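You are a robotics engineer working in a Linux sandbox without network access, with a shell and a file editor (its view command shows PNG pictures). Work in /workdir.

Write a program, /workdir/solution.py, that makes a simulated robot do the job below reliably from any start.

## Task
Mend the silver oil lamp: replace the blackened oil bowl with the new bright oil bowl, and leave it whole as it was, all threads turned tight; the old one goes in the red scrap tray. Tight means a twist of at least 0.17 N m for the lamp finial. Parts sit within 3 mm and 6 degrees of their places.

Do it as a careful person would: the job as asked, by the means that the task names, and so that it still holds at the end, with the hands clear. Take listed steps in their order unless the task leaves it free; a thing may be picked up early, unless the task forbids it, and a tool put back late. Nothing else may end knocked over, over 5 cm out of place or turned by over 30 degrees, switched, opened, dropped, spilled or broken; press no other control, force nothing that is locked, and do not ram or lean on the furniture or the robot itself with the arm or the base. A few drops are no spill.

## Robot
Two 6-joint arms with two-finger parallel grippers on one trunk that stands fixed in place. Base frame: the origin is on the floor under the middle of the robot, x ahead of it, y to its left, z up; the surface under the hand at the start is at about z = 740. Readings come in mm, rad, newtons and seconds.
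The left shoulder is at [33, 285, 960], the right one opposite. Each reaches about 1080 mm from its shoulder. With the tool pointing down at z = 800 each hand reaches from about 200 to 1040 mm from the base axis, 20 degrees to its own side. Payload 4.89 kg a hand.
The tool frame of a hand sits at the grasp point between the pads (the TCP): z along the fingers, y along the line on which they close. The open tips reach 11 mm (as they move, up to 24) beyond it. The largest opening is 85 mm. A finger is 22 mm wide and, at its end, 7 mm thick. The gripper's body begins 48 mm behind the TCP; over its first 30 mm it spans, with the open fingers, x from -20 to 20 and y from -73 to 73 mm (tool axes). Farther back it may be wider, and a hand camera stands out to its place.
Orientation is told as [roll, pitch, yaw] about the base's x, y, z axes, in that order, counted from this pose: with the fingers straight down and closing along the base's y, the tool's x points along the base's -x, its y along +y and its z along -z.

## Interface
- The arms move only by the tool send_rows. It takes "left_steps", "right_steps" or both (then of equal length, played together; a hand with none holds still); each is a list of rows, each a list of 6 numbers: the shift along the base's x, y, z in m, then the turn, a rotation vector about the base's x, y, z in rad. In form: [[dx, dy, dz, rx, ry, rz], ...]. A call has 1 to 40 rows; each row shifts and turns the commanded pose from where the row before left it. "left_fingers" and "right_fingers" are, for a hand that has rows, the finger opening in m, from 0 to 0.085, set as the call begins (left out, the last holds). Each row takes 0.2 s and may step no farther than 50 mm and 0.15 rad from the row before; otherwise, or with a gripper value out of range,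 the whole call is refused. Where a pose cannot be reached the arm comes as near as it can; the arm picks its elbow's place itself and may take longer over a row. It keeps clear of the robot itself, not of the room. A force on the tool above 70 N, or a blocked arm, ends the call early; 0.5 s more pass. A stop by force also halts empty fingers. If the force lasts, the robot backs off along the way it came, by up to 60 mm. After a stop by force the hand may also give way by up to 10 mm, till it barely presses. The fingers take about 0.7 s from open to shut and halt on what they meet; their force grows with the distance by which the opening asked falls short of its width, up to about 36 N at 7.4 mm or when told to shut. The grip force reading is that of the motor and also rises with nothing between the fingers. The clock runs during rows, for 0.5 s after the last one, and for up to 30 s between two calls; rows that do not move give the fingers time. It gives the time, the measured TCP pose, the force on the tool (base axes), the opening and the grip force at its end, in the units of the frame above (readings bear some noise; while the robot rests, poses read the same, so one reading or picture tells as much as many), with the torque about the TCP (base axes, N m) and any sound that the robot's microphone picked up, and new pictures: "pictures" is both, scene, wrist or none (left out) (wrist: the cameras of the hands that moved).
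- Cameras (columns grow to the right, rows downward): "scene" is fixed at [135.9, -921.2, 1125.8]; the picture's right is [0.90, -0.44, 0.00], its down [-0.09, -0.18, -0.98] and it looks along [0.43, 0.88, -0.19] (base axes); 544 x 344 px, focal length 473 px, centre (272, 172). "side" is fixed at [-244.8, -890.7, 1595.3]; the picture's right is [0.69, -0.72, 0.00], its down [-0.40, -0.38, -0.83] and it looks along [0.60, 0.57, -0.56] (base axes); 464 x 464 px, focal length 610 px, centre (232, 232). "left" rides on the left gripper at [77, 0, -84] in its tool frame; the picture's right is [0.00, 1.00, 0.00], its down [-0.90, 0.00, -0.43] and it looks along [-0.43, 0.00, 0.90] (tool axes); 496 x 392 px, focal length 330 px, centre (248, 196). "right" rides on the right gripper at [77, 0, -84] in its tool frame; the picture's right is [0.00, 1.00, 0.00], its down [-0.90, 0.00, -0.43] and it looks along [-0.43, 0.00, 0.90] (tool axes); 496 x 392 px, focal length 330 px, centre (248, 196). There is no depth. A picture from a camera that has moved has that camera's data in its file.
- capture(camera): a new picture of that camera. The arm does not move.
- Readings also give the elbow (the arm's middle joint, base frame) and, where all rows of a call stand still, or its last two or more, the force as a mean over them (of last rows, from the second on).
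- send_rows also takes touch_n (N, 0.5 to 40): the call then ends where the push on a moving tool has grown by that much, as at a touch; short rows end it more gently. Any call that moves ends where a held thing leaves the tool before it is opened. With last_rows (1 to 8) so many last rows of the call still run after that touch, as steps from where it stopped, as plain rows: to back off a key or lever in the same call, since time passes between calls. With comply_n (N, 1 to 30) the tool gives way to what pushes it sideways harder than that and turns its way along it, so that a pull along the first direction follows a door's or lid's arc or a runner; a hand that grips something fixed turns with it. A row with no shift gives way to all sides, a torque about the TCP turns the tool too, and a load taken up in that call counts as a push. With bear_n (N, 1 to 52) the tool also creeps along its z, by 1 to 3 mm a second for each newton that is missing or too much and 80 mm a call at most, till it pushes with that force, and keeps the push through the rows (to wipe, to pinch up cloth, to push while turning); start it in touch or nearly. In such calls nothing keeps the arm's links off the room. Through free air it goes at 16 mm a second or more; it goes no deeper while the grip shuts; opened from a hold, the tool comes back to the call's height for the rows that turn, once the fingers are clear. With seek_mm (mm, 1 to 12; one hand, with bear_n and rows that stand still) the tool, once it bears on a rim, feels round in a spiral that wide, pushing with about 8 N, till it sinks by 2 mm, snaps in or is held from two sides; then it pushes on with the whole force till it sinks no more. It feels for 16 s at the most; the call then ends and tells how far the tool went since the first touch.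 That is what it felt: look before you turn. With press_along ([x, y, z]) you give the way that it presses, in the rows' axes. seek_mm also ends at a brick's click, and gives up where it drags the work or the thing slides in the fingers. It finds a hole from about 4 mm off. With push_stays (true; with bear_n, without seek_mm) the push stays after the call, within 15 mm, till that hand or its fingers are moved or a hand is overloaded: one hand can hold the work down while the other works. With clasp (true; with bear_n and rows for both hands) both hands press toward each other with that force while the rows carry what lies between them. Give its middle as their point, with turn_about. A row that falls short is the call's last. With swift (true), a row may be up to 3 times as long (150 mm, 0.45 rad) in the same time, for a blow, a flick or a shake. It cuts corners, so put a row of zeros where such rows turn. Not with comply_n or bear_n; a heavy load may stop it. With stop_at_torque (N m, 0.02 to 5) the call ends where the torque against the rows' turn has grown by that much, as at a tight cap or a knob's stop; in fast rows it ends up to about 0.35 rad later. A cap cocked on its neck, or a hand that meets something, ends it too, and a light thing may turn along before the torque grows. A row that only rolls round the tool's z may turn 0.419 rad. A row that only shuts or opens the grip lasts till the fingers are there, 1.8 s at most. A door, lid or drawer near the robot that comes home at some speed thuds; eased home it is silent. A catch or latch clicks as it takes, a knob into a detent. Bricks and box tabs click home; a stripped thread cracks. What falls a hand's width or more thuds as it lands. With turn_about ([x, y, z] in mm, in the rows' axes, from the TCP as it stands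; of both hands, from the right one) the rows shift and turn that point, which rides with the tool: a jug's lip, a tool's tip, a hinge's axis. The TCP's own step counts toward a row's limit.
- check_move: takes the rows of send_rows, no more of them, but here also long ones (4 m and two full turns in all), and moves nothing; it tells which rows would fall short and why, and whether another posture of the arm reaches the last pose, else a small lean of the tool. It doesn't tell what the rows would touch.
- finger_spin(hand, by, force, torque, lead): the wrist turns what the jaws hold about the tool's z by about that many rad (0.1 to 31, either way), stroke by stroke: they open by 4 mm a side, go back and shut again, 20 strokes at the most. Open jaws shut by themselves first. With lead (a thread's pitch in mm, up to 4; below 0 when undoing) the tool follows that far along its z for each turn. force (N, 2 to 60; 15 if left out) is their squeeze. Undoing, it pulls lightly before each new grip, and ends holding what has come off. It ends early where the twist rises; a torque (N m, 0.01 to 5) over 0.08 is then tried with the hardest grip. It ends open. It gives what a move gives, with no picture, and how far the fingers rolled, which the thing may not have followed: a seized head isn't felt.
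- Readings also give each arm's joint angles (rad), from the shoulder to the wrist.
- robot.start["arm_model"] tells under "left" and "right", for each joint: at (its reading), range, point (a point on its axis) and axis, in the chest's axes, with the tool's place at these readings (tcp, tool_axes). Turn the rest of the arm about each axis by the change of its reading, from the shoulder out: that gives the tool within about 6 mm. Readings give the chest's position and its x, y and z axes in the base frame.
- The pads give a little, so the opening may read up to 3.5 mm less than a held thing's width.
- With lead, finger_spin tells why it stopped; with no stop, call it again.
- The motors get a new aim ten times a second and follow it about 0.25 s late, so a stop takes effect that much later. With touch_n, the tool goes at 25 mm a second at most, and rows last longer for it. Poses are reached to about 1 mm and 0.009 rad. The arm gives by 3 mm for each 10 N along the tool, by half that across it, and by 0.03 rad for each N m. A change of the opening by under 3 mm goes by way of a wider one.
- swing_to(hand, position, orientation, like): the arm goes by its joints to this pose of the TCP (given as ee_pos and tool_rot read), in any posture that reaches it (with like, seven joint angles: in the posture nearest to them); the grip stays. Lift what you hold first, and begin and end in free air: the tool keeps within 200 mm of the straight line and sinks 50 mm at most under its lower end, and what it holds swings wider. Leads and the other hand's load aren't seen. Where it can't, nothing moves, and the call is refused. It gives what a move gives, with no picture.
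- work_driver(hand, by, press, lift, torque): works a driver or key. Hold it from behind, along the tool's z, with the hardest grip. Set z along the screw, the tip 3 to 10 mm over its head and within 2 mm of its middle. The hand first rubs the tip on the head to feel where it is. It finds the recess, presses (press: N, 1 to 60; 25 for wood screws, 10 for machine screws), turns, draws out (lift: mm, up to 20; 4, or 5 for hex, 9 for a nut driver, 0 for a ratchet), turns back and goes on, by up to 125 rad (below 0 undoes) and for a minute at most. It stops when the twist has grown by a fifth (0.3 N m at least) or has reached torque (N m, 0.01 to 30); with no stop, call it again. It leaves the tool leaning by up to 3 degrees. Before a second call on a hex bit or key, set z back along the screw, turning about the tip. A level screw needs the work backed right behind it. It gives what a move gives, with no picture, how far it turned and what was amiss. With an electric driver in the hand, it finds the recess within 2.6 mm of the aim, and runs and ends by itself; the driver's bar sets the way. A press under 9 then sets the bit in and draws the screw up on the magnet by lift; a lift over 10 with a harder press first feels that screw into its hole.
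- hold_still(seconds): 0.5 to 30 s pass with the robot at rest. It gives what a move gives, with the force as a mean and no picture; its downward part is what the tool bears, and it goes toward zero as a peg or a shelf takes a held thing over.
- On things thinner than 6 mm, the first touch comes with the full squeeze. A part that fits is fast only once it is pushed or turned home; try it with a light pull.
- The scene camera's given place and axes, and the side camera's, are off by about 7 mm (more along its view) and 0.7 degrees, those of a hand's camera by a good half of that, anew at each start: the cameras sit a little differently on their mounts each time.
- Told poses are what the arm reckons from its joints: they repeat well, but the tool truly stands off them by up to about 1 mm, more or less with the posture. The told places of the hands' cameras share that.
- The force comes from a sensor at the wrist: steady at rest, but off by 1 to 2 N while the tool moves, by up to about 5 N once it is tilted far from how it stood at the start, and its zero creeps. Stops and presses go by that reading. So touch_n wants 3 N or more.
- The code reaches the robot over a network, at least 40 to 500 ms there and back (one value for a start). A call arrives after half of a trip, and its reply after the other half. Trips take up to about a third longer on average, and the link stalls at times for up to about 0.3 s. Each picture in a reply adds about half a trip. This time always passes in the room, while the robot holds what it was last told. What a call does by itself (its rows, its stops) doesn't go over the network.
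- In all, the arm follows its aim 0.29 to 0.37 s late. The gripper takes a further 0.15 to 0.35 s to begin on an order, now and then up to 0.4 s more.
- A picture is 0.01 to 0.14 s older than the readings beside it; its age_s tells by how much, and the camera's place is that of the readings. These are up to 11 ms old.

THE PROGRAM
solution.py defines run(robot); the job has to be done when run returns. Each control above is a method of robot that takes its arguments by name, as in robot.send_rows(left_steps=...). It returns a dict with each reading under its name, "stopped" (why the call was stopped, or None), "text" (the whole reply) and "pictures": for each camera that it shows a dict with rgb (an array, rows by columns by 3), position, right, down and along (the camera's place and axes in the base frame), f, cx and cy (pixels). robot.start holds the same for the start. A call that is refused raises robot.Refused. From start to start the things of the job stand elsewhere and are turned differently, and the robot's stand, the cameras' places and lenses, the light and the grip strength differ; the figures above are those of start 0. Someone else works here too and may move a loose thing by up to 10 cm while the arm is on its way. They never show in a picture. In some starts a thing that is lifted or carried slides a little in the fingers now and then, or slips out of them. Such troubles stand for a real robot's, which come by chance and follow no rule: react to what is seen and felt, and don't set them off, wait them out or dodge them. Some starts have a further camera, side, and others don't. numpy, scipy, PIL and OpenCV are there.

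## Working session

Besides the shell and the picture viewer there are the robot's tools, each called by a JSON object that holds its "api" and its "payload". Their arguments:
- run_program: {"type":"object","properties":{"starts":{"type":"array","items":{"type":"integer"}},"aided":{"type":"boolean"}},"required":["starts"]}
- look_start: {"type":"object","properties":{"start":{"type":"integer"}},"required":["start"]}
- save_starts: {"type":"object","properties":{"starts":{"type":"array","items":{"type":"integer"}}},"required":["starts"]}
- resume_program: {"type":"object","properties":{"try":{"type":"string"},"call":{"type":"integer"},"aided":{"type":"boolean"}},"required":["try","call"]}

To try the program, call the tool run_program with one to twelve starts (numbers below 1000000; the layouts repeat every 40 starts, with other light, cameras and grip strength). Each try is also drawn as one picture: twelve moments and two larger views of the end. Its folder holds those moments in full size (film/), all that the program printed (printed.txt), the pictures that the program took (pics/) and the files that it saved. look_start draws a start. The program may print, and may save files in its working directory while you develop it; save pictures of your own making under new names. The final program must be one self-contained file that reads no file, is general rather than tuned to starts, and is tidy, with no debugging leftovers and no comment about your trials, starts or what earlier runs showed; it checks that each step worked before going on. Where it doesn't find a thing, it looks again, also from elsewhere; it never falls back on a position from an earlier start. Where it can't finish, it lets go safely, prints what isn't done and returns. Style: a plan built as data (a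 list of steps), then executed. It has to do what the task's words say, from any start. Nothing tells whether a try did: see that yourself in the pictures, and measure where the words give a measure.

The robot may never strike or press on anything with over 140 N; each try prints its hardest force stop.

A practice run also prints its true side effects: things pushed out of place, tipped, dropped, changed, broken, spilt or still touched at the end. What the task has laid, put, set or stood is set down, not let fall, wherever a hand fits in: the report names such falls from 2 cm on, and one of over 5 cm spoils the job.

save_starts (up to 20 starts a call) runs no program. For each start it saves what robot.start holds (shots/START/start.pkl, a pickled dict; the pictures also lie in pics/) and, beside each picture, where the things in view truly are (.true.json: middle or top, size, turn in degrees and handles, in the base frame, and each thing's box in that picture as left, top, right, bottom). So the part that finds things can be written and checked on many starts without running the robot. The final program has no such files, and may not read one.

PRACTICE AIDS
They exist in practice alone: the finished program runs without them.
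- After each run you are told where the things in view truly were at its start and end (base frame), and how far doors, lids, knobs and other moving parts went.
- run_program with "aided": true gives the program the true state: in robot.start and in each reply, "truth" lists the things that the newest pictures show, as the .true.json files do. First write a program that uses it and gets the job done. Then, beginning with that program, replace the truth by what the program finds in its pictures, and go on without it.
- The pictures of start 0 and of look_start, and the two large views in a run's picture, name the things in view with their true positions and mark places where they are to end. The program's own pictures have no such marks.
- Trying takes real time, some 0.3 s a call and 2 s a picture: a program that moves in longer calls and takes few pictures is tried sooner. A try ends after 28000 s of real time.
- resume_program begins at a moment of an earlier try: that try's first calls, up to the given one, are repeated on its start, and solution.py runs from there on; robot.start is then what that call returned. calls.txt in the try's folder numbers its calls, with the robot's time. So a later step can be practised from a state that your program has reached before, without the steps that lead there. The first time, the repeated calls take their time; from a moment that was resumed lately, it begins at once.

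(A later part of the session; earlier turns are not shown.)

```bash
cd /workdir; cat > summ.py <<'E'
import json,pickle,glob,sys
import numpy as np
for s in range(30):
    d=pickle.load(open(f'shots/{s}/start.pkl','rb'))
    th={}
    for f in glob.glob(f'shots/{s}/pics/*.true.json'):
        for t in json.load(open(f))['things']: th[t['name']]=t
    print('==',s, 'L',d['left_ee_pos'],'R',d['right_ee_pos'],'scene',d['pictures']['scene']['position'], list(d['pictures']), d.get('chest position'))
    for n,t in th.items():
        if any(k in n for k in('lamp','bowl','tray')):
            print('   ',n,t.get('centre',t.get('top')),t.get('size'),t.get('yaw'),t.get('tilt'),t.get('foot_top_z'))
    print('    others:',[(n,t.get('centre')) for n,t in th.items() if not any(k in n for k in('lamp','bowl','tray'))])
E
python3 summ.py; python3 -c "
import pickle
d=pickle.load(open('shots/0/start.pkl','rb'))
for k,v in d.items():
    if k!='pictures': print(k,v)
"
```

```text
== 0 L [613.2, 174.5, 1104.5] R [617.1, -493.3, 1143.0] scene [ 135.9 -921.2 1125.8] ['scene', 'right', 'left', 'side'] [-0.0, -0.2, 960.0]
    lamp foot [433.0, -93.0, 846.0] [104.0, 104.0, 187.0] -82.0 0 [752.0, 939.0]
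    lamp stem [433.0, -93.0, 825.0] [30.0, 32.0, 82.0] -82.0 0 [784.0, 866.0]
    bright oil bowl [640.0, 42.0, 769.0] [86.0, 90.0, 34.0] -47.0 0 [752.0, 786.0]
    fluted lamp collar [433.0, -93.0, 914.0] [30.0, 32.0, 28.0] -82.0 0 [900.0, 928.0]
    lamp finial [433.0, -93.0, 949.0] [25.0, 25.0, 42.0] -82.0 0 [928.0, 970.0]
    blackened oil bowl [433.0, -93.0, 883.0] [86.0, 90.0, 34.0] -82.0 0 [866.0, 900.0]
    scrap tray [505.0, -260.0, 756.0] [134.0, 134.0] -90.0 None None
    others: [('blue work t-shirt', [699.0, 340.0, 790.0]), ('folded blue t-shirt', [759.0, -584.0, 749.0]), ('washing basket', [785.0, 344.0, 770.0])]
== 1 L [474.5, 6.1, 1132.5] R [503.5, -446.8, 1126.8] scene [ 240.5  575.2 1321.2] ['scene', 'right', 'left', 'side'] [0.2, -0.1, 960.1]
    lamp foot [428.0, -153.0, 846.0] [104.0, 104.0, 187.0] -66.0 0 [752.0, 939.0]
    lamp stem [428.0, -153.0, 825.0] [30.0, 32.0, 82.0] -66.0 0 [784.0, 866.0]
    bright oil bowl [517.0, -2.0, 769.0] [86.0, 90.0, 34.0] -29.0 0 [752.0, 786.0]
    fluted lamp collar [428.0, -153.0, 914.0] [30.0, 32.0, 28.0] -66.0 0 [900.0, 928.0]
    lamp finial [428.0, -153.0, 949.0] [25.0, 25.0, 42.0] -66.0 0 [928.0, 970.0]
    blackened oil bowl [428.0, -153.0, 883.0] [86.0, 90.0, 34.0] -66.0 0 [866.0, 900.0]
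    scrap tray [505.0, -310.0, 756.0] [134.0, 134.0] -90.0 None None
    red scrap tray [505.0, -310.0, 764.0] [140.0, 140.0, 25.0] -90.0 0 [752.0, 777.0]
    others: [('blue work board', [515.0, -150.0, 746.0])]
== 2 L [463.7, 99.1, 1195.5] R [501.6, -251.0, 1204.6] scene [  55.1 1040.  1248.9] ['scene', 'right', 'left', 'side'] [-0.1, 0.0, 960.0]
    lamp foot [330.0, -13.0, 846.0] [104.0, 104.0, 187.0] -75.0 0 [752.0, 939.0]
    lamp stem [330.0, -13.0, 825.0] [30.0, 32.0, 82.0] -75.0 0 [784.0, 866.0]
    bright oil bowl [465.0, -62.0, 769.0] [86.0, 90.0, 34.0] 9.0 0 [752.0, 786.0]
    fluted lamp collar [330.0, -13.0, 914.0] [30.0, 32.0, 28.0] -75.0 0 [900.0, 928.0]
    lamp finial [330.0, -13.0, 949.0] [25.0, 25.0, 42.0] -75.0 0 [928.0, 970.0]
    blackened oil bowl [330.0, -13.0, 883.0] [86.0, 90.0, 34.0] -75.0 0 [866.0, 900.0]
    scrap tray [405.0, -210.0, 756.0] [134.0, 134.0] -90.0 None None
    others: []
== 3 L [527.8, 187.5, 1193.5] R [582.0, -210.6, 1161.9] scene [  87.9  677.7 1228.5] ['scene', 'right', 'left', 'side'] [-0.2, 0.1, 960.1]
    lamp foot [340.0, 29.0, 846.0] [104.0, 104.0, 187.0] -141.0 0 [752.0, 939.0]
    lamp stem [340.0, 29.0, 825.0] [30.0, 32.0, 82.0] -141.0 0 [784.0, 866.0]
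    bright oil bowl [501.0, 107.0, 769.0] [86.0, 90.0, 34.0] 78.0 0 [752.0, 786.0]
    fluted lamp collar [340.0, 29.0, 914.0] [30.0, 32.0, 28.0] -141.0 0 [900.0, 928.0]
    lamp finial [340.0, 29.0, 949.0] [25.0, 25.0, 42.0] -141.0 0 [928.0, 970.0]
    blackened oil bowl [340.0, 29.0, 883.0] [86.0, 90.0, 34.0] -141.0 0 [866.0, 900.0]
    scrap tray [405.0, -210.0, 756.0] [134.0, 134.0] -90.0 None None
    lamp leaflet [751.0, -58.0, 873.0] [420.0, 193.0, 265.0] -89.0 0 [740.0, 1005.0]
    red scrap tray [405.0, -210.0, 764.0] [140.0, 140.0, 25.0] -90.0 0 [752.0, 777.0]
    others: []
== 4 L [498.8, 377.9, 1193.0] R [465.2, -95.1, 1159.0] scene [  14.1 -627.7 1171.2] ['scene', 'right', 'left', 'side'] [-0.2, -0.0, 960.0]
    lamp foot [364.0, 85.0, 846.0] [104.0, 104.0, 187.0] -90.0 0 [752.0, 939.0]
    lamp stem [364.0, 85.0, 825.0] [30.0, 32.0, 82.0] -90.0 0 [784.0, 866.0]
    bright oil bowl [533.0, 78.0, 769.0] [86.0, 90.0, 34.0] -93.0 0 [752.0, 786.0]
    fluted lamp collar [364.0, 85.0, 914.0] [30.0, 32.0, 28.0] -90.0 0 [900.0, 928.0]
    lamp finial [364.0, 85.0, 949.0] [25.0, 25.0, 42.0] -90.0 0 [928.0, 970.0]
    blackened oil bowl [364.0, 85.0, 883.0] [86.0, 90.0, 34.0] -90.0 0 [866.0, 900.0]
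    scrap tray [419.0, -81.0, 756.0] [134.0, 134.0] 134.0 None None
    red scrap tray [419.0, -81.0, 764.0] [140.0, 140.0, 25.0] 134.0 0 [752.0, 777.0]
    lamp leaflet [757.0, -44.0, 873.0] [420.0, 193.0, 265.0] -100.0 0 [740.0, 1005.0]
    others: [('blue work t-shirt', [599.0, 440.0, 790.0]), ('blue work board', [415.0, 0.0, 746.0])]
== 5 L [531.1, 179.8, 1141.1] R [475.1, -298.3, 1199.7] scene [ 297.4 -850.8 1156.8] ['scene', 'right', 'left', 'side'] [0.0, -0.1, 959.9]
    lamp foot [388.0, -52.0, 846.0] [104.0, 104.0, 187.0] -95.0 0 [752.0, 939.0]
    lamp stem [388.0, -52.0, 825.0] [30.0, 32.0, 82.0] -95.0 0 [784.0, 866.0]
    bright oil bowl [525.0, 21.0, 769.0] [86.0, 90.0, 34.0] -72.0 0 [752.0, 786.0]
    fluted lamp collar [388.0, -52.0, 914.0] [30.0, 32.0, 28.0] -95.0 0 [900.0, 928.0]
    lamp finial [388.0, -52.0, 949.0] [25.0, 25.0, 42.0] -95.0 0 [928.0, 970.0]
    blackened oil bowl [388.0, -52.0, 883.0] [86.0, 90.0, 34.0] -95.0 0 [866.0, 900.0]
    scrap tray [405.0, -210.0, 756.0] [134.0, 134.0] -90.0 None None
    lamp leaflet [749.0, 40.0, 873.0] [420.0, 193.0, 265.0] -82.0 0 [740.0, 1005.0]
    others: [('blue work t-shirt', [599.0, 390.0, 790.0])]
== 6 L [523.3, 200.0, 1172.8] R [571.5, -304.2, 1143.5] scene [ 225.7 -799.2 1179.3] ['scene', 'right', 'left', 'side'] [0.1, 0.1, 959.9]
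    lamp foot [447.0, -61.0, 846.0] [104.0, 104.0, 187.0] -72.0 0 [752.0, 939.0]
    lamp stem [447.0, -61.0, 825.0] [30.0, 32.0, 82.0] -72.0 0 [784.0, 866.0]
    bright oil bowl [505.0, 124.0, 769.0] [86.0, 90.0, 34.0] 12.0 0 [752.0, 786.0]
    fluted lamp collar [447.0, -61.0, 914.0] [30.0, 32.0, 28.0] -72.0 0 [900.0, 928.0]
    lamp finial [447.0, -61.0, 949.0] [25.0, 25.0, 42.0] -72.0 0 [928.0, 970.0]
    blackened oil bowl [447.0, -61.0, 883.0] [86.0, 90.0, 34.0] -72.0 0 [866.0, 900.0]
    scrap tray [405.0, -210.0, 756.0] [134.0, 134.0] -90.0 None None
    red scrap tray [405.0, -210.0, 764.0] [140.0, 140.0, 25.0] -90.0 0 [752.0, 777.0]
    others: [('blue work t-shirt', [599.0, 391.0, 790.0]), ('folded blue t-shirt', [646.0, -536.0, 769.0])]
== 7 L [543.5, 138.1, 1145.7] R [454.0, -329.3, 1195.1] scene [  27.8 -718.4 1277.3] ['scene', 'right', 'left', 'side'] [-0.1, -0.0, 959.9]
    lamp foot [384.0, -56.0, 846.0] [104.0, 104.0, 187.0] -104.0 0 [752.0, 939.0]
    lamp stem [384.0, -56.0, 825.0] [30.0, 32.0, 82.0] -104.0 0 [784.0, 866.0]
    bright oil bowl [536.0, 122.0, 769.0] [86.0, 90.0, 34.0] -72.0 0 [752.0, 786.0]
    fluted lamp collar [384.0, -56.0, 914.0] [30.0, 32.0, 28.0] -104.0 0 [900.0, 928.0]
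    lamp finial [384.0, -56.0, 949.0] [25.0, 25.0, 42.0] -104.0 0 [928.0, 970.0]
    blackened oil bowl [384.0, -56.0, 883.0] [86.0, 90.0, 34.0] -104.0 0 [866.0, 900.0]
    scrap tray [405.0, -210.0, 756.0] [134.0, 134.0] -90.0 None None
    lamp leaflet [726.0, -80.0, 873.0] [420.0, 193.0, 265.0] -89.0 0 [740.0, 1005.0]
    others: [('blue work t-shirt', [599.0, 390.0, 790.0])]
== 8 L [534.3, 168.1, 1139.9] R [478.7, -292.7, 1142.6] scene [ 115.3  695.7 1202.2] ['scene', 'right', 'left', 'side'] [-0.1, 0.0, 960.0]
    lamp foot [371.0, -49.0, 846.0] [104.0, 104.0, 187.0] -86.0 0 [752.0, 939.0]
    lamp stem [372.0, -49.0, 825.0] [30.0, 32.0, 82.0] -86.0 0 [784.0, 866.0]
    bright oil bowl [548.0, 132.0, 769.0] [86.0, 90.0, 34.0] -167.0 0 [752.0, 786.0]
    fluted lamp collar [372.0, -49.0, 914.0] [30.0, 32.0, 28.0] -86.0 0 [900.0, 928.0]
    lamp finial [372.0, -49.0, 949.0] [25.0, 25.0, 42.0] -86.0 0 [928.0, 970.0]
    blackened oil bowl [372.0, -49.0, 883.0] [86.0, 90.0, 34.0] -86.0 0 [866.0, 900.0]
    scrap tray [405.0, -210.0, 756.0] [134.0, 134.0] -90.0 None None
    lamp leaflet [735.0, 43.0, 873.0] [420.0, 193.0, 265.0] -85.0 0 [740.0, 1005.0]
    red scrap tray [405.0, -210.0, 764.0] [140.0, 140.0, 25.0] -90.0 0 [752.0, 777.0]
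    others: [('blue work t-shirt', [599.0, 390.0, 790.0])]
== 9 L [624.5, 272.4, 1137.3] R [512.1, -227.2, 1185.7] scene [1199.2 -742.6 1352.2] ['scene', 'right', 'left', 'side'] [-0.0, 0.1, 959.9]
    lamp foot [803.0, 35.0, 846.0] [104.0, 104.0, 187.0] -34.0 0 [752.0, 939.0]
    lamp stem [803.0, 35.0, 825.0] [30.0, 32.0, 82.0] -34.0 0 [784.0, 866.0]
    bright oil bowl [926.0, 175.0, 769.0] [86.0, 90.0, 34.0] -5.0 0 [752.0, 786.0]
    fluted lamp collar [803.0, 35.0, 914.0] [30.0, 32.0, 28.0] -34.0 0 [900.0, 928.0]
    lamp finial [803.0, 35.0, 949.0] [25.0, 25.0, 42.0] -34.0 0 [928.0, 970.0]
    blackened oil bowl [803.0, 35.0, 883.0] [86.0, 90.0, 34.0] -34.0 0 [866.0, 900.0]
    scrap tray [1001.0, -74.0, 756.0] [134.0, 134.0] -45.0 None None
    others: [('blue work t-shirt', [713.0, 487.0, 790.0])]
== 10 L [471.8, 51.1, 1122.8] R [606.1, -422.9, 1130.3] scene [ 304.9  649.5 1283. ] ['scene', 'right', 'left', 'side'] [-0.0, -0.1, 960.0]
    lamp foot [363.0, -111.0, 846.0] [104.0, 104.0, 187.0] -84.0 0 [752.0, 939.0]
    lamp stem [363.0, -111.0, 825.0] [30.0, 32.0, 82.0] -84.0 0 [784.0, 866.0]
    bright oil bowl [506.0, 115.0, 769.0] [86.0, 90.0, 34.0] 81.0 0 [752.0, 786.0]
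    fluted lamp collar [363.0, -111.0, 914.0] [30.0, 32.0, 28.0] -84.0 0 [900.0, 928.0]
    lamp finial [363.0, -111.0, 949.0] [25.0, 25.0, 42.0] -84.0 0 [928.0, 970.0]
    blackened oil bowl [363.0, -111.0, 883.0] [86.0, 90.0, 34.0] -84.0 0 [866.0, 900.0]
    scrap tray [405.0, -260.0, 756.0] [134.0, 134.0] -90.0 None None
    lamp leaflet [758.0, -91.0, 873.0] [420.0, 193.0, 265.0] -102.0 0 [740.0, 1005.0]
    others: [('folded blue t-shirt', [659.0, -584.0, 749.0]), ('blue work board', [415.0, -100.0, 746.0])]
== 11 L [467.8, 77.0, 1175.7] R [519.2, -298.3, 1187.5] scene [  35.7 -716.5 1290.1] ['scene', 'right', 'left', 'side'] [0.1, 0.1, 960.0]
    lamp foot [439.0, -105.0, 846.0] [104.0, 104.0, 187.0] -77.0 0 [752.0, 939.0]
    lamp stem [439.0, -105.0, 825.0] [30.0, 32.0, 82.0] -77.0 0 [784.0, 866.0]
    bright oil bowl [512.0, 93.0, 769.0] [86.0, 90.0, 34.0] 62.0 0 [752.0, 786.0]
    fluted lamp collar [439.0, -105.0, 914.0] [30.0, 32.0, 28.0] -77.0 0 [900.0, 928.0]
    lamp finial [439.0, -105.0, 949.0] [25.0, 25.0, 42.0] -77.0 0 [928.0, 970.0]
    blackened oil bowl [439.0, -105.0, 883.0] [86.0, 90.0, 34.0] -77.0 0 [866.0, 900.0]
    scrap tray [405.0, -260.0, 756.0] [134.0, 134.0] -90.0 None None
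    red scrap tray [405.0, -260.0, 764.0] [140.0, 140.0, 25.0] -90.0 0 [752.0, 777.0]
    others: []
== 12 L [387.0, 27.1, 1187.6] R [523.8, -509.3, 1202.2] scene [  71.6 -970.3 1150.7] ['scene', 'right', 'left', 'side'] [-0.1, 0.0, 960.0]
    lamp foot [371.0, -142.0, 846.0] [104.0, 104.0, 187.0] -100.0 0 [752.0, 939.0]
    lamp stem [371.0, -142.0, 825.0] [30.0, 32.0, 82.0] -100.0 0 [784.0, 866.0]
    bright oil bowl [511.0, 54.0, 769.0] [86.0, 90.0, 34.0] -60.0 0 [752.0, 786.0]
    fluted lamp collar [371.0, -142.0, 914.0] [30.0, 32.0, 28.0] -100.0 0 [900.0, 928.0]
    lamp finial [371.0, -142.0, 949.0] [25.0, 25.0, 42.0] -100.0 0 [928.0, 970.0]
    blackened oil bowl [371.0, -142.0, 883.0] [86.0, 90.0, 34.0] -100.0 0 [866.0, 900.0]
    scrap tray [405.0, -310.0, 756.0] [134.0, 134.0] -90.0 None None
    others: []
== 13 L [380.7, 72.0, 1212.4] R [623.0, -403.6, 1120.9] scene [  36.1 -794.6 1222.7] ['scene', 'right', 'left', 'side'] [-0.1, -0.0, 960.0]
    lamp foot [456.0, -115.0, 846.0] [104.0, 104.0, 187.0] -100.0 0 [752.0, 939.0]
    lamp stem [456.0, -115.0, 825.0] [30.0, 32.0, 82.0] -100.0 0 [784.0, 866.0]
    bright oil bowl [657.0, 33.0, 769.0] [86.0, 90.0, 34.0] 4.0 0 [752.0, 786.0]
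    fluted lamp collar [456.0, -115.0, 914.0] [30.0, 32.0, 28.0] -100.0 0 [900.0, 928.0]
    lamp finial [456.0, -115.0, 949.0] [25.0, 25.0, 42.0] -100.0 0 [928.0, 970.0]
    blackened oil bowl [456.0, -115.0, 883.0] [86.0, 90.0, 34.0] -100.0 0 [866.0, 900.0]
    scrap tray [505.0, -260.0, 756.0] [134.0, 134.0] -90.0 None None
    red scrap tray [505.0, -260.0, 764.0] [140.0, 140.0, 25.0] -90.0 0 [752.0, 777.0]
    others: [('folded blue t-shirt', [759.0, -584.0, 749.0])]
== 14 L [388.1, 27.0, 1205.0] R [479.7, -430.7, 1168.2] scene [ 115.8 -888.9 1301.7] ['scene', 'right', 'left', 'side'] [-0.1, 0.1, 959.9]
    lamp foot [443.0, -167.0, 846.0] [104.0, 104.0, 187.0] -97.0 0 [752.0, 939.0]
    lamp stem [443.0, -167.0, 825.0] [30.0, 32.0, 82.0] -97.0 0 [784.0, 866.0]
    bright oil bowl [450.0, -21.0, 769.0] [86.0, 90.0, 34.0] -172.0 0 [752.0, 786.0]
    fluted lamp collar [443.0, -167.0, 914.0] [30.0, 32.0, 28.0] -97.0 0 [900.0, 928.0]
    lamp finial [443.0, -167.0, 949.0] [25.0, 25.0, 42.0] -97.0 0 [928.0, 970.0]
    blackened oil bowl [443.0, -167.0, 883.0] [86.0, 90.0, 34.0] -97.0 0 [866.0, 900.0]
    scrap tray [405.0, -310.0, 756.0] [134.0, 134.0] -90.0 None None
    red scrap tray [405.0, -310.0, 764.0] [140.0, 140.0, 25.0] -90.0 0 [752.0, 777.0]
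    others: []
== 15 L [549.8, 109.9, 1126.9] R [500.5, -253.7, 1156.0] scene [  24.3  656.7 1214.6] ['scene', 'right', 'left', 'side'] [0.0, 0.1, 960.0]
    lamp foot [389.0, -57.0, 846.0] [104.0, 104.0, 187.0] -79.0 0 [752.0, 939.0]
    lamp stem [389.0, -57.0, 825.0] [30.0, 32.0, 82.0] -79.0 0 [784.0, 866.0]
    bright oil bowl [430.0, 156.0, 769.0] [86.0, 90.0, 34.0] 126.0 0 [752.0, 786.0]
    fluted lamp collar [389.0, -57.0, 914.0] [30.0, 32.0, 28.0] -79.0 0 [900.0, 928.0]
    lamp finial [389.0, -57.0, 949.0] [25.0, 25.0, 42.0] -79.0 0 [928.0, 970.0]
    blackened oil bowl [389.0, -57.0, 883.0] [86.0, 90.0, 34.0] -79.0 0 [866.0, 900.0]
    scrap tray [405.0, -210.0, 756.0] [134.0, 134.0] -90.0 None None
    red scrap tray [405.0, -210.0, 764.0] [140.0, 140.0, 25.0] -90.0 0 [752.0, 777.0]
    lamp leaflet [755.0, -101.0, 873.0] [420.0, 193.0, 265.0] -94.0 0 [740.0, 1005.0]
    others: [('blue work board', [415.0, -50.0, 746.0]), ('blue work t-shirt', [599.0, 390.0, 790.0])]
== 16 L [542.8, 139.5, 1133.0] R [518.2, -212.9, 1155.0] scene [ -17.2  600.2 1198.8] ['scene', 'right', 'left', 'side'] [0.0, 0.1, 960.0]
    lamp foot [396.0, -9.0, 846.0] [104.0, 104.0, 187.0] -74.0 0 [752.0, 939.0]
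    lamp stem [396.0, -9.0, 825.0] [30.0, 32.0, 82.0] -74.0 0 [784.0, 866.0]
    bright oil bowl [578.0, -31.0, 769.0] [86.0, 90.0, 34.0] -171.0 0 [752.0, 786.0]
    fluted lamp collar [396.0, -9.0, 914.0] [30.0, 32.0, 28.0] -74.0 0 [900.0, 928.0]
    lamp finial [396.0, -9.0, 949.0] [25.0, 25.0, 42.0] -74.0 0 [928.0, 970.0]
    blackened oil bowl [396.0, -9.0, 883.0] [86.0, 90.0, 34.0] -74.0 0 [866.0, 900.0]
    scrap tray [423.0, -178.0, 756.0] [134.0, 134.0] 103.0 None None
    red scrap tray [423.0, -178.0, 764.0] [140.0, 140.0, 25.0] 103.0 0 [752.0, 777.0]
    lamp leaflet [771.0, -163.0, 873.0] [420.0, 193.0, 265.0] -81.0 0 [740.0, 1005.0]
    others: [('blue work t-shirt', [649.0, 340.0, 790.0]), ('blue work board', [465.0, -100.0, 746.0])]
== 17 L [465.5, 90.8, 1197.0] R [531.6, -359.3, 1150.5] scene [ 193.5 -845.2 1254.7] ['scene', 'right', 'left', 'side'] [0.1, -0.1, 959.9]
    lamp foot [348.0, -45.0, 846.0] [104.0, 104.0, 187.0] -115.0 0 [752.0, 939.0]
    lamp stem [348.0, -45.0, 825.0] [30.0, 32.0, 82.0] -115.0 0 [784.0, 866.0]
    bright oil bowl [477.0, 130.0, 769.0] [86.0, 90.0, 34.0] -173.0 0 [752.0, 786.0]
    fluted lamp collar [348.0, -45.0, 914.0] [30.0, 32.0, 28.0] -115.0 0 [900.0, 928.0]
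    lamp finial [348.0, -45.0, 949.0] [25.0, 25.0, 42.0] -115.0 0 [928.0, 970.0]
    blackened oil bowl [348.0, -45.0, 883.0] [86.0, 90.0, 34.0] -115.0 0 [866.0, 900.0]
    scrap tray [405.0, -210.0, 756.0] [134.0, 134.0] -90.0 None None
    red scrap tray [405.0, -210.0, 764.0] [140.0, 140.0, 25.0] -90.0 0 [752.0, 777.0]
    others: [('folded blue t-shirt', [646.0, -536.0, 769.0])]
== 18 L [467.4, 81.2, 1181.7] R [472.0, -301.3, 1185.7] scene [ 149.8 1080.9 1142.7] ['scene', 'right', 'left', 'side'] [0.0, -0.1, 960.1]
    lamp foot [470.0, -65.0, 846.0] [104.0, 104.0, 187.0] -84.0 0 [752.0, 939.0]
    lamp stem [470.0, -65.0, 825.0] [30.0, 32.0, 82.0] -84.0 0 [784.0, 866.0]
    bright oil bowl [453.0, 113.0, 769.0] [86.0, 90.0, 34.0] -46.0 0 [752.0, 786.0]
    fluted lamp collar [470.0, -65.0, 914.0] [30.0, 32.0, 28.0] -84.0 0 [900.0, 928.0]
    lamp finial [470.0, -65.0, 949.0] [25.0, 25.0, 42.0] -84.0 0 [928.0, 970.0]
    blackened oil bowl [470.0, -65.0, 883.0] [86.0, 90.0, 34.0] -84.0 0 [866.0, 900.0]
    scrap tray [405.0, -210.0, 756.0] [134.0, 134.0] -90.0 None None
    lamp leaflet [706.0, 28.0, 873.0] [420.0, 193.0, 265.0] -93.0 0 [740.0, 1005.0]
    red scrap tray [405.0, -210.0, 764.0] [140.0, 140.0, 25.0] -90.0 0 [752.0, 777.0]
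    others: []
== 19 L [467.1, 81.4, 1154.7] R [495.4, -347.1, 1138.0] scene [  16.7  475.5 1292.6] ['scene', 'right', 'left', 'side'] [-0.0, 0.3, 960.1]
    lamp foot [425.0, -51.0, 846.0] [104.0, 104.0, 187.0] -95.0 0 [752.0, 939.0]
    lamp stem [425.0, -51.0, 825.0] [30.0, 32.0, 82.0] -95.0 0 [784.0, 866.0]
    bright oil bowl [589.0, -24.0, 769.0] [86.0, 90.0, 34.0] 115.0 0 [752.0, 786.0]
    fluted lamp collar [425.0, -51.0, 914.0] [30.0, 32.0, 28.0] -95.0 0 [900.0, 928.0]
    lamp finial [425.0, -51.0, 949.0] [25.0, 25.0, 42.0] -95.0 0 [928.0, 970.0]
    blackened oil bowl [425.0, -51.0, 883.0] [86.0, 90.0, 34.0] -95.0 0 [866.0, 900.0]
    scrap tray [455.0, -210.0, 756.0] [134.0, 134.0] -90.0 None None
    red scrap tray [455.0, -210.0, 764.0] [140.0, 140.0, 25.0] -90.0 0 [752.0, 777.0]
    others: [('blue work board', [465.0, -50.0, 746.0])]
== 20 L [542.0, 145.9, 1140.5] R [522.7, -202.1, 1166.5] scene [ 218.1 -888.1 1101.7] ['scene', 'right', 'left', 'side'] [-0.1, 0.0, 959.9]
    lamp foot [336.0, -4.0, 846.0] [104.0, 104.0, 187.0] -122.0 0 [752.0, 939.0]
    lamp stem [336.0, -4.0, 825.0] [30.0, 32.0, 82.0] -122.0 0 [784.0, 866.0]
    bright oil bowl [522.0, 86.0, 769.0] [86.0, 90.0, 34.0] -164.0 0 [752.0, 786.0]
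    fluted lamp collar [336.0, -4.0, 914.0] [30.0, 32.0, 28.0] -122.0 0 [900.0, 928.0]
    lamp finial [336.0, -4.0, 949.0] [25.0, 25.0, 42.0] -122.0 0 [928.0, 970.0]
    blackened oil bowl [336.0, -4.0, 883.0] [86.0, 90.0, 34.0] -122.0 0 [866.0, 900.0]
    scrap tray [405.0, -210.0, 756.0] [134.0, 134.0] -90.0 None None
    red scrap tray [405.0, -210.0, 764.0] [140.0, 140.0, 25.0] -90.0 0 [752.0, 777.0]
    lamp leaflet [762.0, -83.0, 873.0] [420.0, 193.0, 265.0] -73.0 0 [740.0, 1005.0]
    others: [('blue work t-shirt', [599.0, 390.0, 790.0])]
== 21 L [521.4, 204.0, 1159.3] R [596.6, -263.5, 1152.3] scene [1239.  -686.4 1236.4] ['scene', 'right', 'left', 'side'] [0.0, 0.0, 960.0]
    lamp foot [810.0, 17.0, 846.0] [104.0, 104.0, 187.0] -76.0 0 [752.0, 939.0]
    lamp stem [810.0, 17.0, 825.0] [30.0, 32.0, 82.0] -76.0 0 [784.0, 866.0]
    bright oil bowl [916.0, 148.0, 769.0] [86.0, 90.0, 34.0] -81.0 0 [752.0, 786.0]
    fluted lamp collar [810.0, 17.0, 914.0] [30.0, 32.0, 28.0] -76.0 0 [900.0, 928.0]
    lamp finial [810.0, 17.0, 949.0] [25.0, 25.0, 42.0] -76.0 0 [928.0, 970.0]
    blackened oil bowl [810.0, 17.0, 883.0] [86.0, 90.0, 34.0] -76.0 0 [866.0, 900.0]
    scrap tray [1001.0, -74.0, 756.0] [134.0, 134.0] -45.0 None None
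    others: []
== 22 L [547.9, 118.2, 1124.0] R [472.0, -302.0, 1185.9] scene [ 105.1  600.6 1222. ] ['scene', 'right', 'left', 'side'] [0.0, 0.1, 960.1]
    lamp foot [509.0, -61.0, 846.0] [104.0, 104.0, 187.0] -82.0 0 [752.0, 939.0]
    lamp stem [509.0, -61.0, 825.0] [30.0, 32.0, 82.0] -82.0 0 [784.0, 866.0]
    bright oil bowl [461.0, 87.0, 769.0] [86.0, 90.0, 34.0] 21.0 0 [752.0, 786.0]
    fluted lamp collar [509.0, -61.0, 914.0] [30.0, 32.0, 28.0] -82.0 0 [900.0, 928.0]
    lamp finial [509.0, -61.0, 949.0] [25.0, 25.0, 42.0] -82.0 0 [928.0, 970.0]
    blackened oil bowl [509.0, -61.0, 883.0] [86.0, 90.0, 34.0] -82.0 0 [866.0, 900.0]
    scrap tray [455.0, -210.0, 756.0] [134.0, 134.0] -90.0 None None
    lamp leaflet [783.0, 13.0, 873.0] [420.0, 193.0, 265.0] -82.0 0 [740.0, 1005.0]
    red scrap tray [455.0, -210.0, 764.0] [140.0, 140.0, 25.0] -90.0 0 [752.0, 777.0]
    others: [('blue work board', [465.0, -50.0, 746.0]), ('blue work t-shirt', [649.0, 390.0, 790.0])]
== 23 L [579.5, 266.2, 1160.3] R [572.4, -312.5, 1140.8] scene [ 255.6 -827.4 1180.6] ['scene', 'right', 'left', 'side'] [0.1, -0.0, 960.1]
    lamp foot [333.0, 10.0, 846.0] [104.0, 104.0, 187.0] -59.0 0 [752.0, 939.0]
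    lamp stem [333.0, 10.0, 825.0] [30.0, 32.0, 82.0] -59.0 0 [784.0, 866.0]
    bright oil bowl [535.0, 1.0, 769.0] [86.0, 90.0, 34.0] -93.0 0 [752.0, 786.0]
    fluted lamp collar [333.0, 10.0, 914.0] [30.0, 32.0, 28.0] -59.0 0 [900.0, 928.0]
    lamp finial [333.0, 10.0, 949.0] [25.0, 25.0, 42.0] -59.0 0 [928.0, 970.0]
    blackened oil bowl [333.0, 10.0, 883.0] [86.0, 90.0, 34.0] -59.0 0 [866.0, 900.0]
    scrap tray [405.0, -210.0, 756.0] [134.0, 134.0] -90.0 None None
    red scrap tray [405.0, -210.0, 764.0] [140.0, 140.0, 25.0] -90.0 0 [752.0, 777.0]
    others: [('blue work t-shirt', [599.0, 391.0, 790.0]), ('washing basket', [685.0, 394.0, 770.0]), ('folded blue t-shirt', [646.0, -536.0, 769.0])]
== 24 L [517.2, 216.2, 1152.5] R [476.2, -294.8, 1172.5] scene [-117.6 -672.1 1272.8] ['scene', 'right', 'left', 'side'] [-0.2, 0.0, 960.1]
    lamp foot [341.0, -34.0, 846.0] [104.0, 104.0, 187.0] -112.0 0 [752.0, 939.0]
    lamp stem [341.0, -34.0, 825.0] [30.0, 32.0, 82.0] -112.0 0 [784.0, 866.0]
    bright oil bowl [394.0, 132.0, 769.0] [86.0, 90.0, 34.0] -89.0 0 [752.0, 786.0]
    fluted lamp collar [341.0, -34.0, 914.0] [30.0, 32.0, 28.0] -112.0 0 [900.0, 928.0]
    lamp finial [341.0, -34.0, 949.0] [25.0, 25.0, 42.0] -112.0 0 [928.0, 970.0]
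    blackened oil bowl [341.0, -34.0, 883.0] [86.0, 90.0, 34.0] -112.0 0 [866.0, 900.0]
    scrap tray [405.0, -210.0, 756.0] [134.0, 134.0] -90.0 None None
    red scrap tray [405.0, -210.0, 764.0] [140.0, 140.0, 25.0] -90.0 0 [752.0, 777.0]
    lamp leaflet [748.0, 29.0, 873.0] [420.0, 193.0, 265.0] -100.0 0 [740.0, 1005.0]
    others: [('blue work t-shirt', [599.0, 390.0, 790.0])]
== 25 L [556.5, 280.1, 1195.2] R [505.8, -241.7, 1146.1] scene [ 684.1 -881.8 1157.5] ['scene', 'right', 'left', 'side'] [0.1, 0.1, 959.9]
    lamp foot [801.0, 19.0, 846.0] [104.0, 104.0, 187.0] -29.0 0 [752.0, 939.0]
    lamp stem [801.0, 19.0, 825.0] [30.0, 32.0, 82.0] -29.0 0 [784.0, 866.0]
    bright oil bowl [907.0, 171.0, 769.0] [86.0, 90.0, 34.0] 141.0 0 [752.0, 786.0]
    fluted lamp collar [801.0, 19.0, 914.0] [30.0, 32.0, 28.0] -29.0 0 [900.0, 928.0]
    lamp finial [801.0, 19.0, 949.0] [25.0, 25.0, 42.0] -29.0 0 [928.0, 970.0]
    blackened oil bowl [801.0, 19.0, 883.0] [86.0, 90.0, 34.0] -29.0 0 [866.0, 900.0]
    scrap tray [1001.0, -74.0, 756.0] [134.0, 134.0] -45.0 None None
    others: []
== 26 L [546.1, 127.4, 1132.8] R [505.4, -242.4, 1151.3] scene [ 203.5 -734.  1291.3] ['scene', 'right', 'left', 'side'] [-0.1, -0.1, 960.2]
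    lamp foot [470.0, -57.0, 846.0] [104.0, 104.0, 187.0] -77.0 0 [752.0, 939.0]
    lamp stem [470.0, -57.0, 825.0] [30.0, 32.0, 82.0] -77.0 0 [784.0, 866.0]
    bright oil bowl [495.0, 148.0, 769.0] [86.0, 90.0, 34.0] -112.0 0 [752.0, 786.0]
    fluted lamp collar [470.0, -57.0, 914.0] [30.0, 32.0, 28.0] -77.0 0 [900.0, 928.0]
    lamp finial [470.0, -57.0, 949.0] [25.0, 25.0, 42.0] -77.0 0 [928.0, 970.0]
    blackened oil bowl [470.0, -57.0, 883.0] [86.0, 90.0, 34.0] -77.0 0 [866.0, 900.0]
    scrap tray [405.0, -210.0, 756.0] [134.0, 134.0] -90.0 None None
    lamp leaflet [716.0, 17.0, 873.0] [420.0, 193.0, 265.0] -85.0 0 [740.0, 1005.0]
    red scrap tray [405.0, -210.0, 764.0] [140.0, 140.0, 25.0] -90.0 0 [752.0, 777.0]
    others: [('blue work t-shirt', [599.0, 390.0, 790.0]), ('blue work board', [415.0, -50.0, 746.0])]
== 27 L [458.6, 119.8, 1203.9] R [478.8, -291.4, 1172.1] scene [  61.8  946.1 1259.3] ['scene', 'right', 'left', 'side'] [-0.3, -0.1, 959.9]
    lamp foot [536.0, -115.0, 846.0] [104.0, 104.0, 187.0] -87.0 0 [752.0, 939.0]
    lamp stem [536.0, -115.0, 825.0] [30.0, 32.0, 82.0] -87.0 0 [784.0, 866.0]
    bright oil bowl [476.0, 21.0, 769.0] [86.0, 90.0, 34.0] 38.0 0 [752.0, 786.0]
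    fluted lamp collar [536.0, -115.0, 914.0] [30.0, 32.0, 28.0] -87.0 0 [900.0, 928.0]
    lamp finial [536.0, -115.0, 949.0] [25.0, 25.0, 42.0] -87.0 0 [928.0, 970.0]
    blackened oil bowl [536.0, -115.0, 883.0] [86.0, 90.0, 34.0] -87.0 0 [866.0, 900.0]
    scrap tray [505.0, -260.0, 756.0] [134.0, 134.0] -90.0 None None
    red scrap tray [505.0, -260.0, 764.0] [140.0, 140.0, 25.0] -90.0 0 [752.0, 777.0]
    others: []
== 28 L [474.6, -2.0, 1174.8] R [483.2, -438.1, 1114.3] scene [  41.6 -841.9 1263. ] ['scene', 'right', 'left', 'side'] [-0.0, -0.0, 960.1]
    lamp foot [410.0, -165.0, 846.0] [104.0, 104.0, 187.0] -92.0 0 [752.0, 939.0]
    lamp stem [410.0, -165.0, 825.0] [30.0, 32.0, 82.0] -92.0 0 [784.0, 866.0]
    bright oil bowl [381.0, -10.0, 769.0] [86.0, 90.0, 34.0] 25.0 0 [752.0, 786.0]
    fluted lamp collar [410.0, -165.0, 914.0] [30.0, 32.0, 28.0] -92.0 0 [900.0, 928.0]
    lamp finial [410.0, -165.0, 949.0] [25.0, 25.0, 42.0] -92.0 0 [928.0, 970.0]
    blackened oil bowl [410.0, -165.0, 883.0] [86.0, 90.0, 34.0] -92.0 0 [866.0, 900.0]
    scrap tray [405.0, -310.0, 756.0] [134.0, 134.0] -90.0 None None
    red scrap tray [405.0, -310.0, 764.0] [140.0, 140.0, 25.0] -90.0 0 [752.0, 777.0]
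    lamp leaflet [706.0, -207.0, 873.0] [420.0, 193.0, 265.0] -85.0 0 [740.0, 1005.0]
    others: [('folded blue t-shirt', [659.0, -633.0, 749.0])]
== 29 L [574.0, 206.8, 1168.7] R [449.7, -151.4, 1204.6] scene [ 155.9  716.1 1304.3] ['scene', 'right', 'left', 'side'] [0.0, 0.1, 960.1]
    lamp foot [340.0, -4.0, 846.0] [104.0, 104.0, 187.0] -108.0 0 [752.0, 939.0]
    lamp stem [340.0, -4.0, 825.0] [30.0, 32.0, 82.0] -108.0 0 [784.0, 866.0]
    bright oil bowl [520.0, 122.0, 769.0] [86.0, 90.0, 34.0] 146.0 0 [752.0, 786.0]
    fluted lamp collar [340.0, -4.0, 914.0] [30.0, 32.0, 28.0] -108.0 0 [900.0, 928.0]
    lamp finial [340.0, -4.0, 949.0] [25.0, 25.0, 42.0] -108.0 0 [928.0, 970.0]
    blackened oil bowl [340.0, -4.0, 883.0] [86.0, 90.0, 34.0] -108.0 0 [866.0, 900.0]
    scrap tray [405.0, -160.0, 756.0] [134.0, 134.0] -90.0 None None
    lamp leaflet [709.0, 30.0, 873.0] [420.0, 193.0, 265.0] -90.0 0 [740.0, 1005.0]
    red scrap tray [405.0, -160.0, 764.0] [140.0, 140.0, 25.0] -90.0 0 [752.0, 777.0]
    others: [('blue work t-shirt', [599.0, 440.0, 790.0])]
stopped None
text time_s: 0.0
left_ee_pos: [613.2, 174.5, 1104.5]
left_tool_rot: [0.0, 0.0, -0.002]
left_wrist_force: [0.0, 0.0, 0.0]
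left_ft_torque: [0.0, 0.0, 0.0]
left_gripper_width: 85.2
left_grip_force: 0.0
left_joint angles: [0.194, 0.236, 0.0, 1.405, 1.641, 1.571, 0.194]
left_elbow: [156.0, 394.0, 1373.0]
right_ee_pos: [617.1, -493.3, 1143.0]
right_tool_rot: [-0.001, 0.002, 0.002]
right_wrist_force: [0.0, 0.0, 0.0]
right_ft_torque: [0.0, 0.0, 0.0]
right_gripper_width: 85.2
right_grip_force: 0.1
right_joint angles: [-0.372, 0.127, 0.0, 1.435, 1.562, 1.571, -0.372]
right_elbow: [113.2, -433.0, 1382.0]
chest position: [-0.0, -0.2, 960.0]
chest axes: [[1.0, 0.0, 0.0], [0.0, 1.0, 0.0], [0.0, 0.0, 1.0]]
time_s 0.0
left_ee_pos [613.2, 174.5, 1104.5]
left_tool_rot [0.0, 0.0, -0.002]
left_wrist_force [0.0, 0.0, 0.0]
left_ft_torque [0.0, 0.0, 0.0]
left_gripper_width 85.2
left_grip_force 0.0
left_joint angles [0.194, 0.236, 0.0, 1.405, 1.641, 1.571, 0.194]
left_elbow [156.0, 394.0, 1373.0]
right_ee_pos [617.1, -493.3, 1143.0]
right_tool_rot [-0.001, 0.002, 0.002]
right_wrist_force [0.0, 0.0, 0.0]
right_ft_torque [0.0, 0.0, 0.0]
right_gripper_width 85.2
right_grip_force 0.1
right_joint angles [-0.372, 0.127, 0.0, 1.435, 1.562, 1.571, -0.372]
right_elbow [113.2, -433.0, 1382.0]
chest position [-0.0, -0.2, 960.0]
chest axes [[1.0, 0.0, 0.0], [0.0, 1.0, 0.0], [0.0, 0.0, 1.0]]
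arm_model {'left': {'at': [0.19426, 0.23527, 0.0, 1.40429, 1.64009, 1.5701, 0.19338], 'range': [[-2.96706, 2.96706], [-1.65806, 1.95477], [0.0, 0.0], [0.03491, 2.86234], [-1.15192, 4.76475], [-2.96706, 2.96706], [-3.05433, 3.05433]], 'point': [[60.0, 420.0, 0.0], [33.4, 284.6, 0.0], [33.4, 284.6, 0.0], [155.8, 394.0, 413.3], [539.6, 318.5, 386.4], [515.0, 193.9, 386.4], [613.2, 174.5, 286.4]], 'axis': [[0.0, 0.0, -1.0], [0.1931, 0.9812, 0.0], [0.0, 0.0, 0.0], [0.1931, 0.9812, 0.0], [-0.1931, -0.9812, 0.0], [0.9812, -0.1931, 0.0005], [-0.0004, 0.0008, 1.0]], 'slides': [False, False, False, False, False, False, False], 'tcp': [613.3, 174.4, 144.4], 'tool_axes': [[-1.0, 0.0009, -0.0004], [0.0009, 1.0, -0.0008], [0.0004, -0.0008, -1.0]]}, 'right': {'at': [-0.37088, 0.12723, 0.0, 1.43466, 1.5612, 1.57149, -0.37228], 'range': [[-2.96706, 2.96706], [-1.65806, 1.95477], [0.0, 0.0], [0.03491, 2.86234], [-1.15192, 4.76475], [-2.96706, 2.96706], [-3.05433, 3.05433]], 'point': [[60.0, -420.0, 0.0], [110.0, -291.4, 0.0], [110.0, -291.4, 0.0], [112.8, -433.0, 421.6], [478.1, -575.1, 425.0], [524.2, -456.8, 425.0], [617.3, -493.1, 324.9]], 'axis': [[0.0, 0.0, 1.0], [0.3625, 0.932, 0.0], [0.0, 0.0, 0.0], [0.3625, 0.932, 0.0], [-0.3625, -0.932, 0.0], [-0.932, 0.3625, 0.0008], [-0.001, -0.0003, -1.0]], 'slides': [False, False, False, False, False, False, False], 'tcp': [617.1, -493.1, 182.9], 'tool_axes': [[-1.0, -0.0013, 0.001], [-0.0013, 1.0, -0.0003], [-0.001, -0.0003, -1.0]]}}
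```

```bash
cd /workdir; mkdir -p v; cat > mont.py <<'E'
import sys,cv2,numpy as np
def mont(files,out,cols=3,scale=1.0,label=True):
    ims=[cv2.imread(f) if isinstance(f,str) else f for f in files]
    ims=[cv2.resize(i,None,fx=scale,fy=scale,interpolation=cv2.INTER_CUBIC if scale>1 else cv2.INTER_AREA) for i in ims]
    h=max(i.shape[0] for i in ims);w=max(i.shape[1] for i in ims)
    rows=(len(ims)+cols-1)//cols
    M=np.zeros((rows*h,cols*w,3),np.uint8)
    for k,i in enumerate(ims):
        if label and isinstance(files[k],str): cv2.putText(i,files[k][-30:],(3,12),0,0.4,(0,255,255),1)
        M[k//cols*h:k//cols*h+i.shape[0],k%cols*w:k%cols*w+i.shape[1]]=i
    cv2.imwrite(out,M)
if __name__=='__main__':
    mont(sys.argv[4:],sys.argv[1],int(sys.argv[2]),float(sys.argv[3]))
E
python3 mont.py v/a.png 4 0.9 shots/{1,3,9,21}/pics/000_{scene,side,left,right}.png
python3 mont.py v/b.png 4 0.9 shots/{4,18,25,28}/pics/000_{scene,side,left,right}.png
```

```text
(no output)
```

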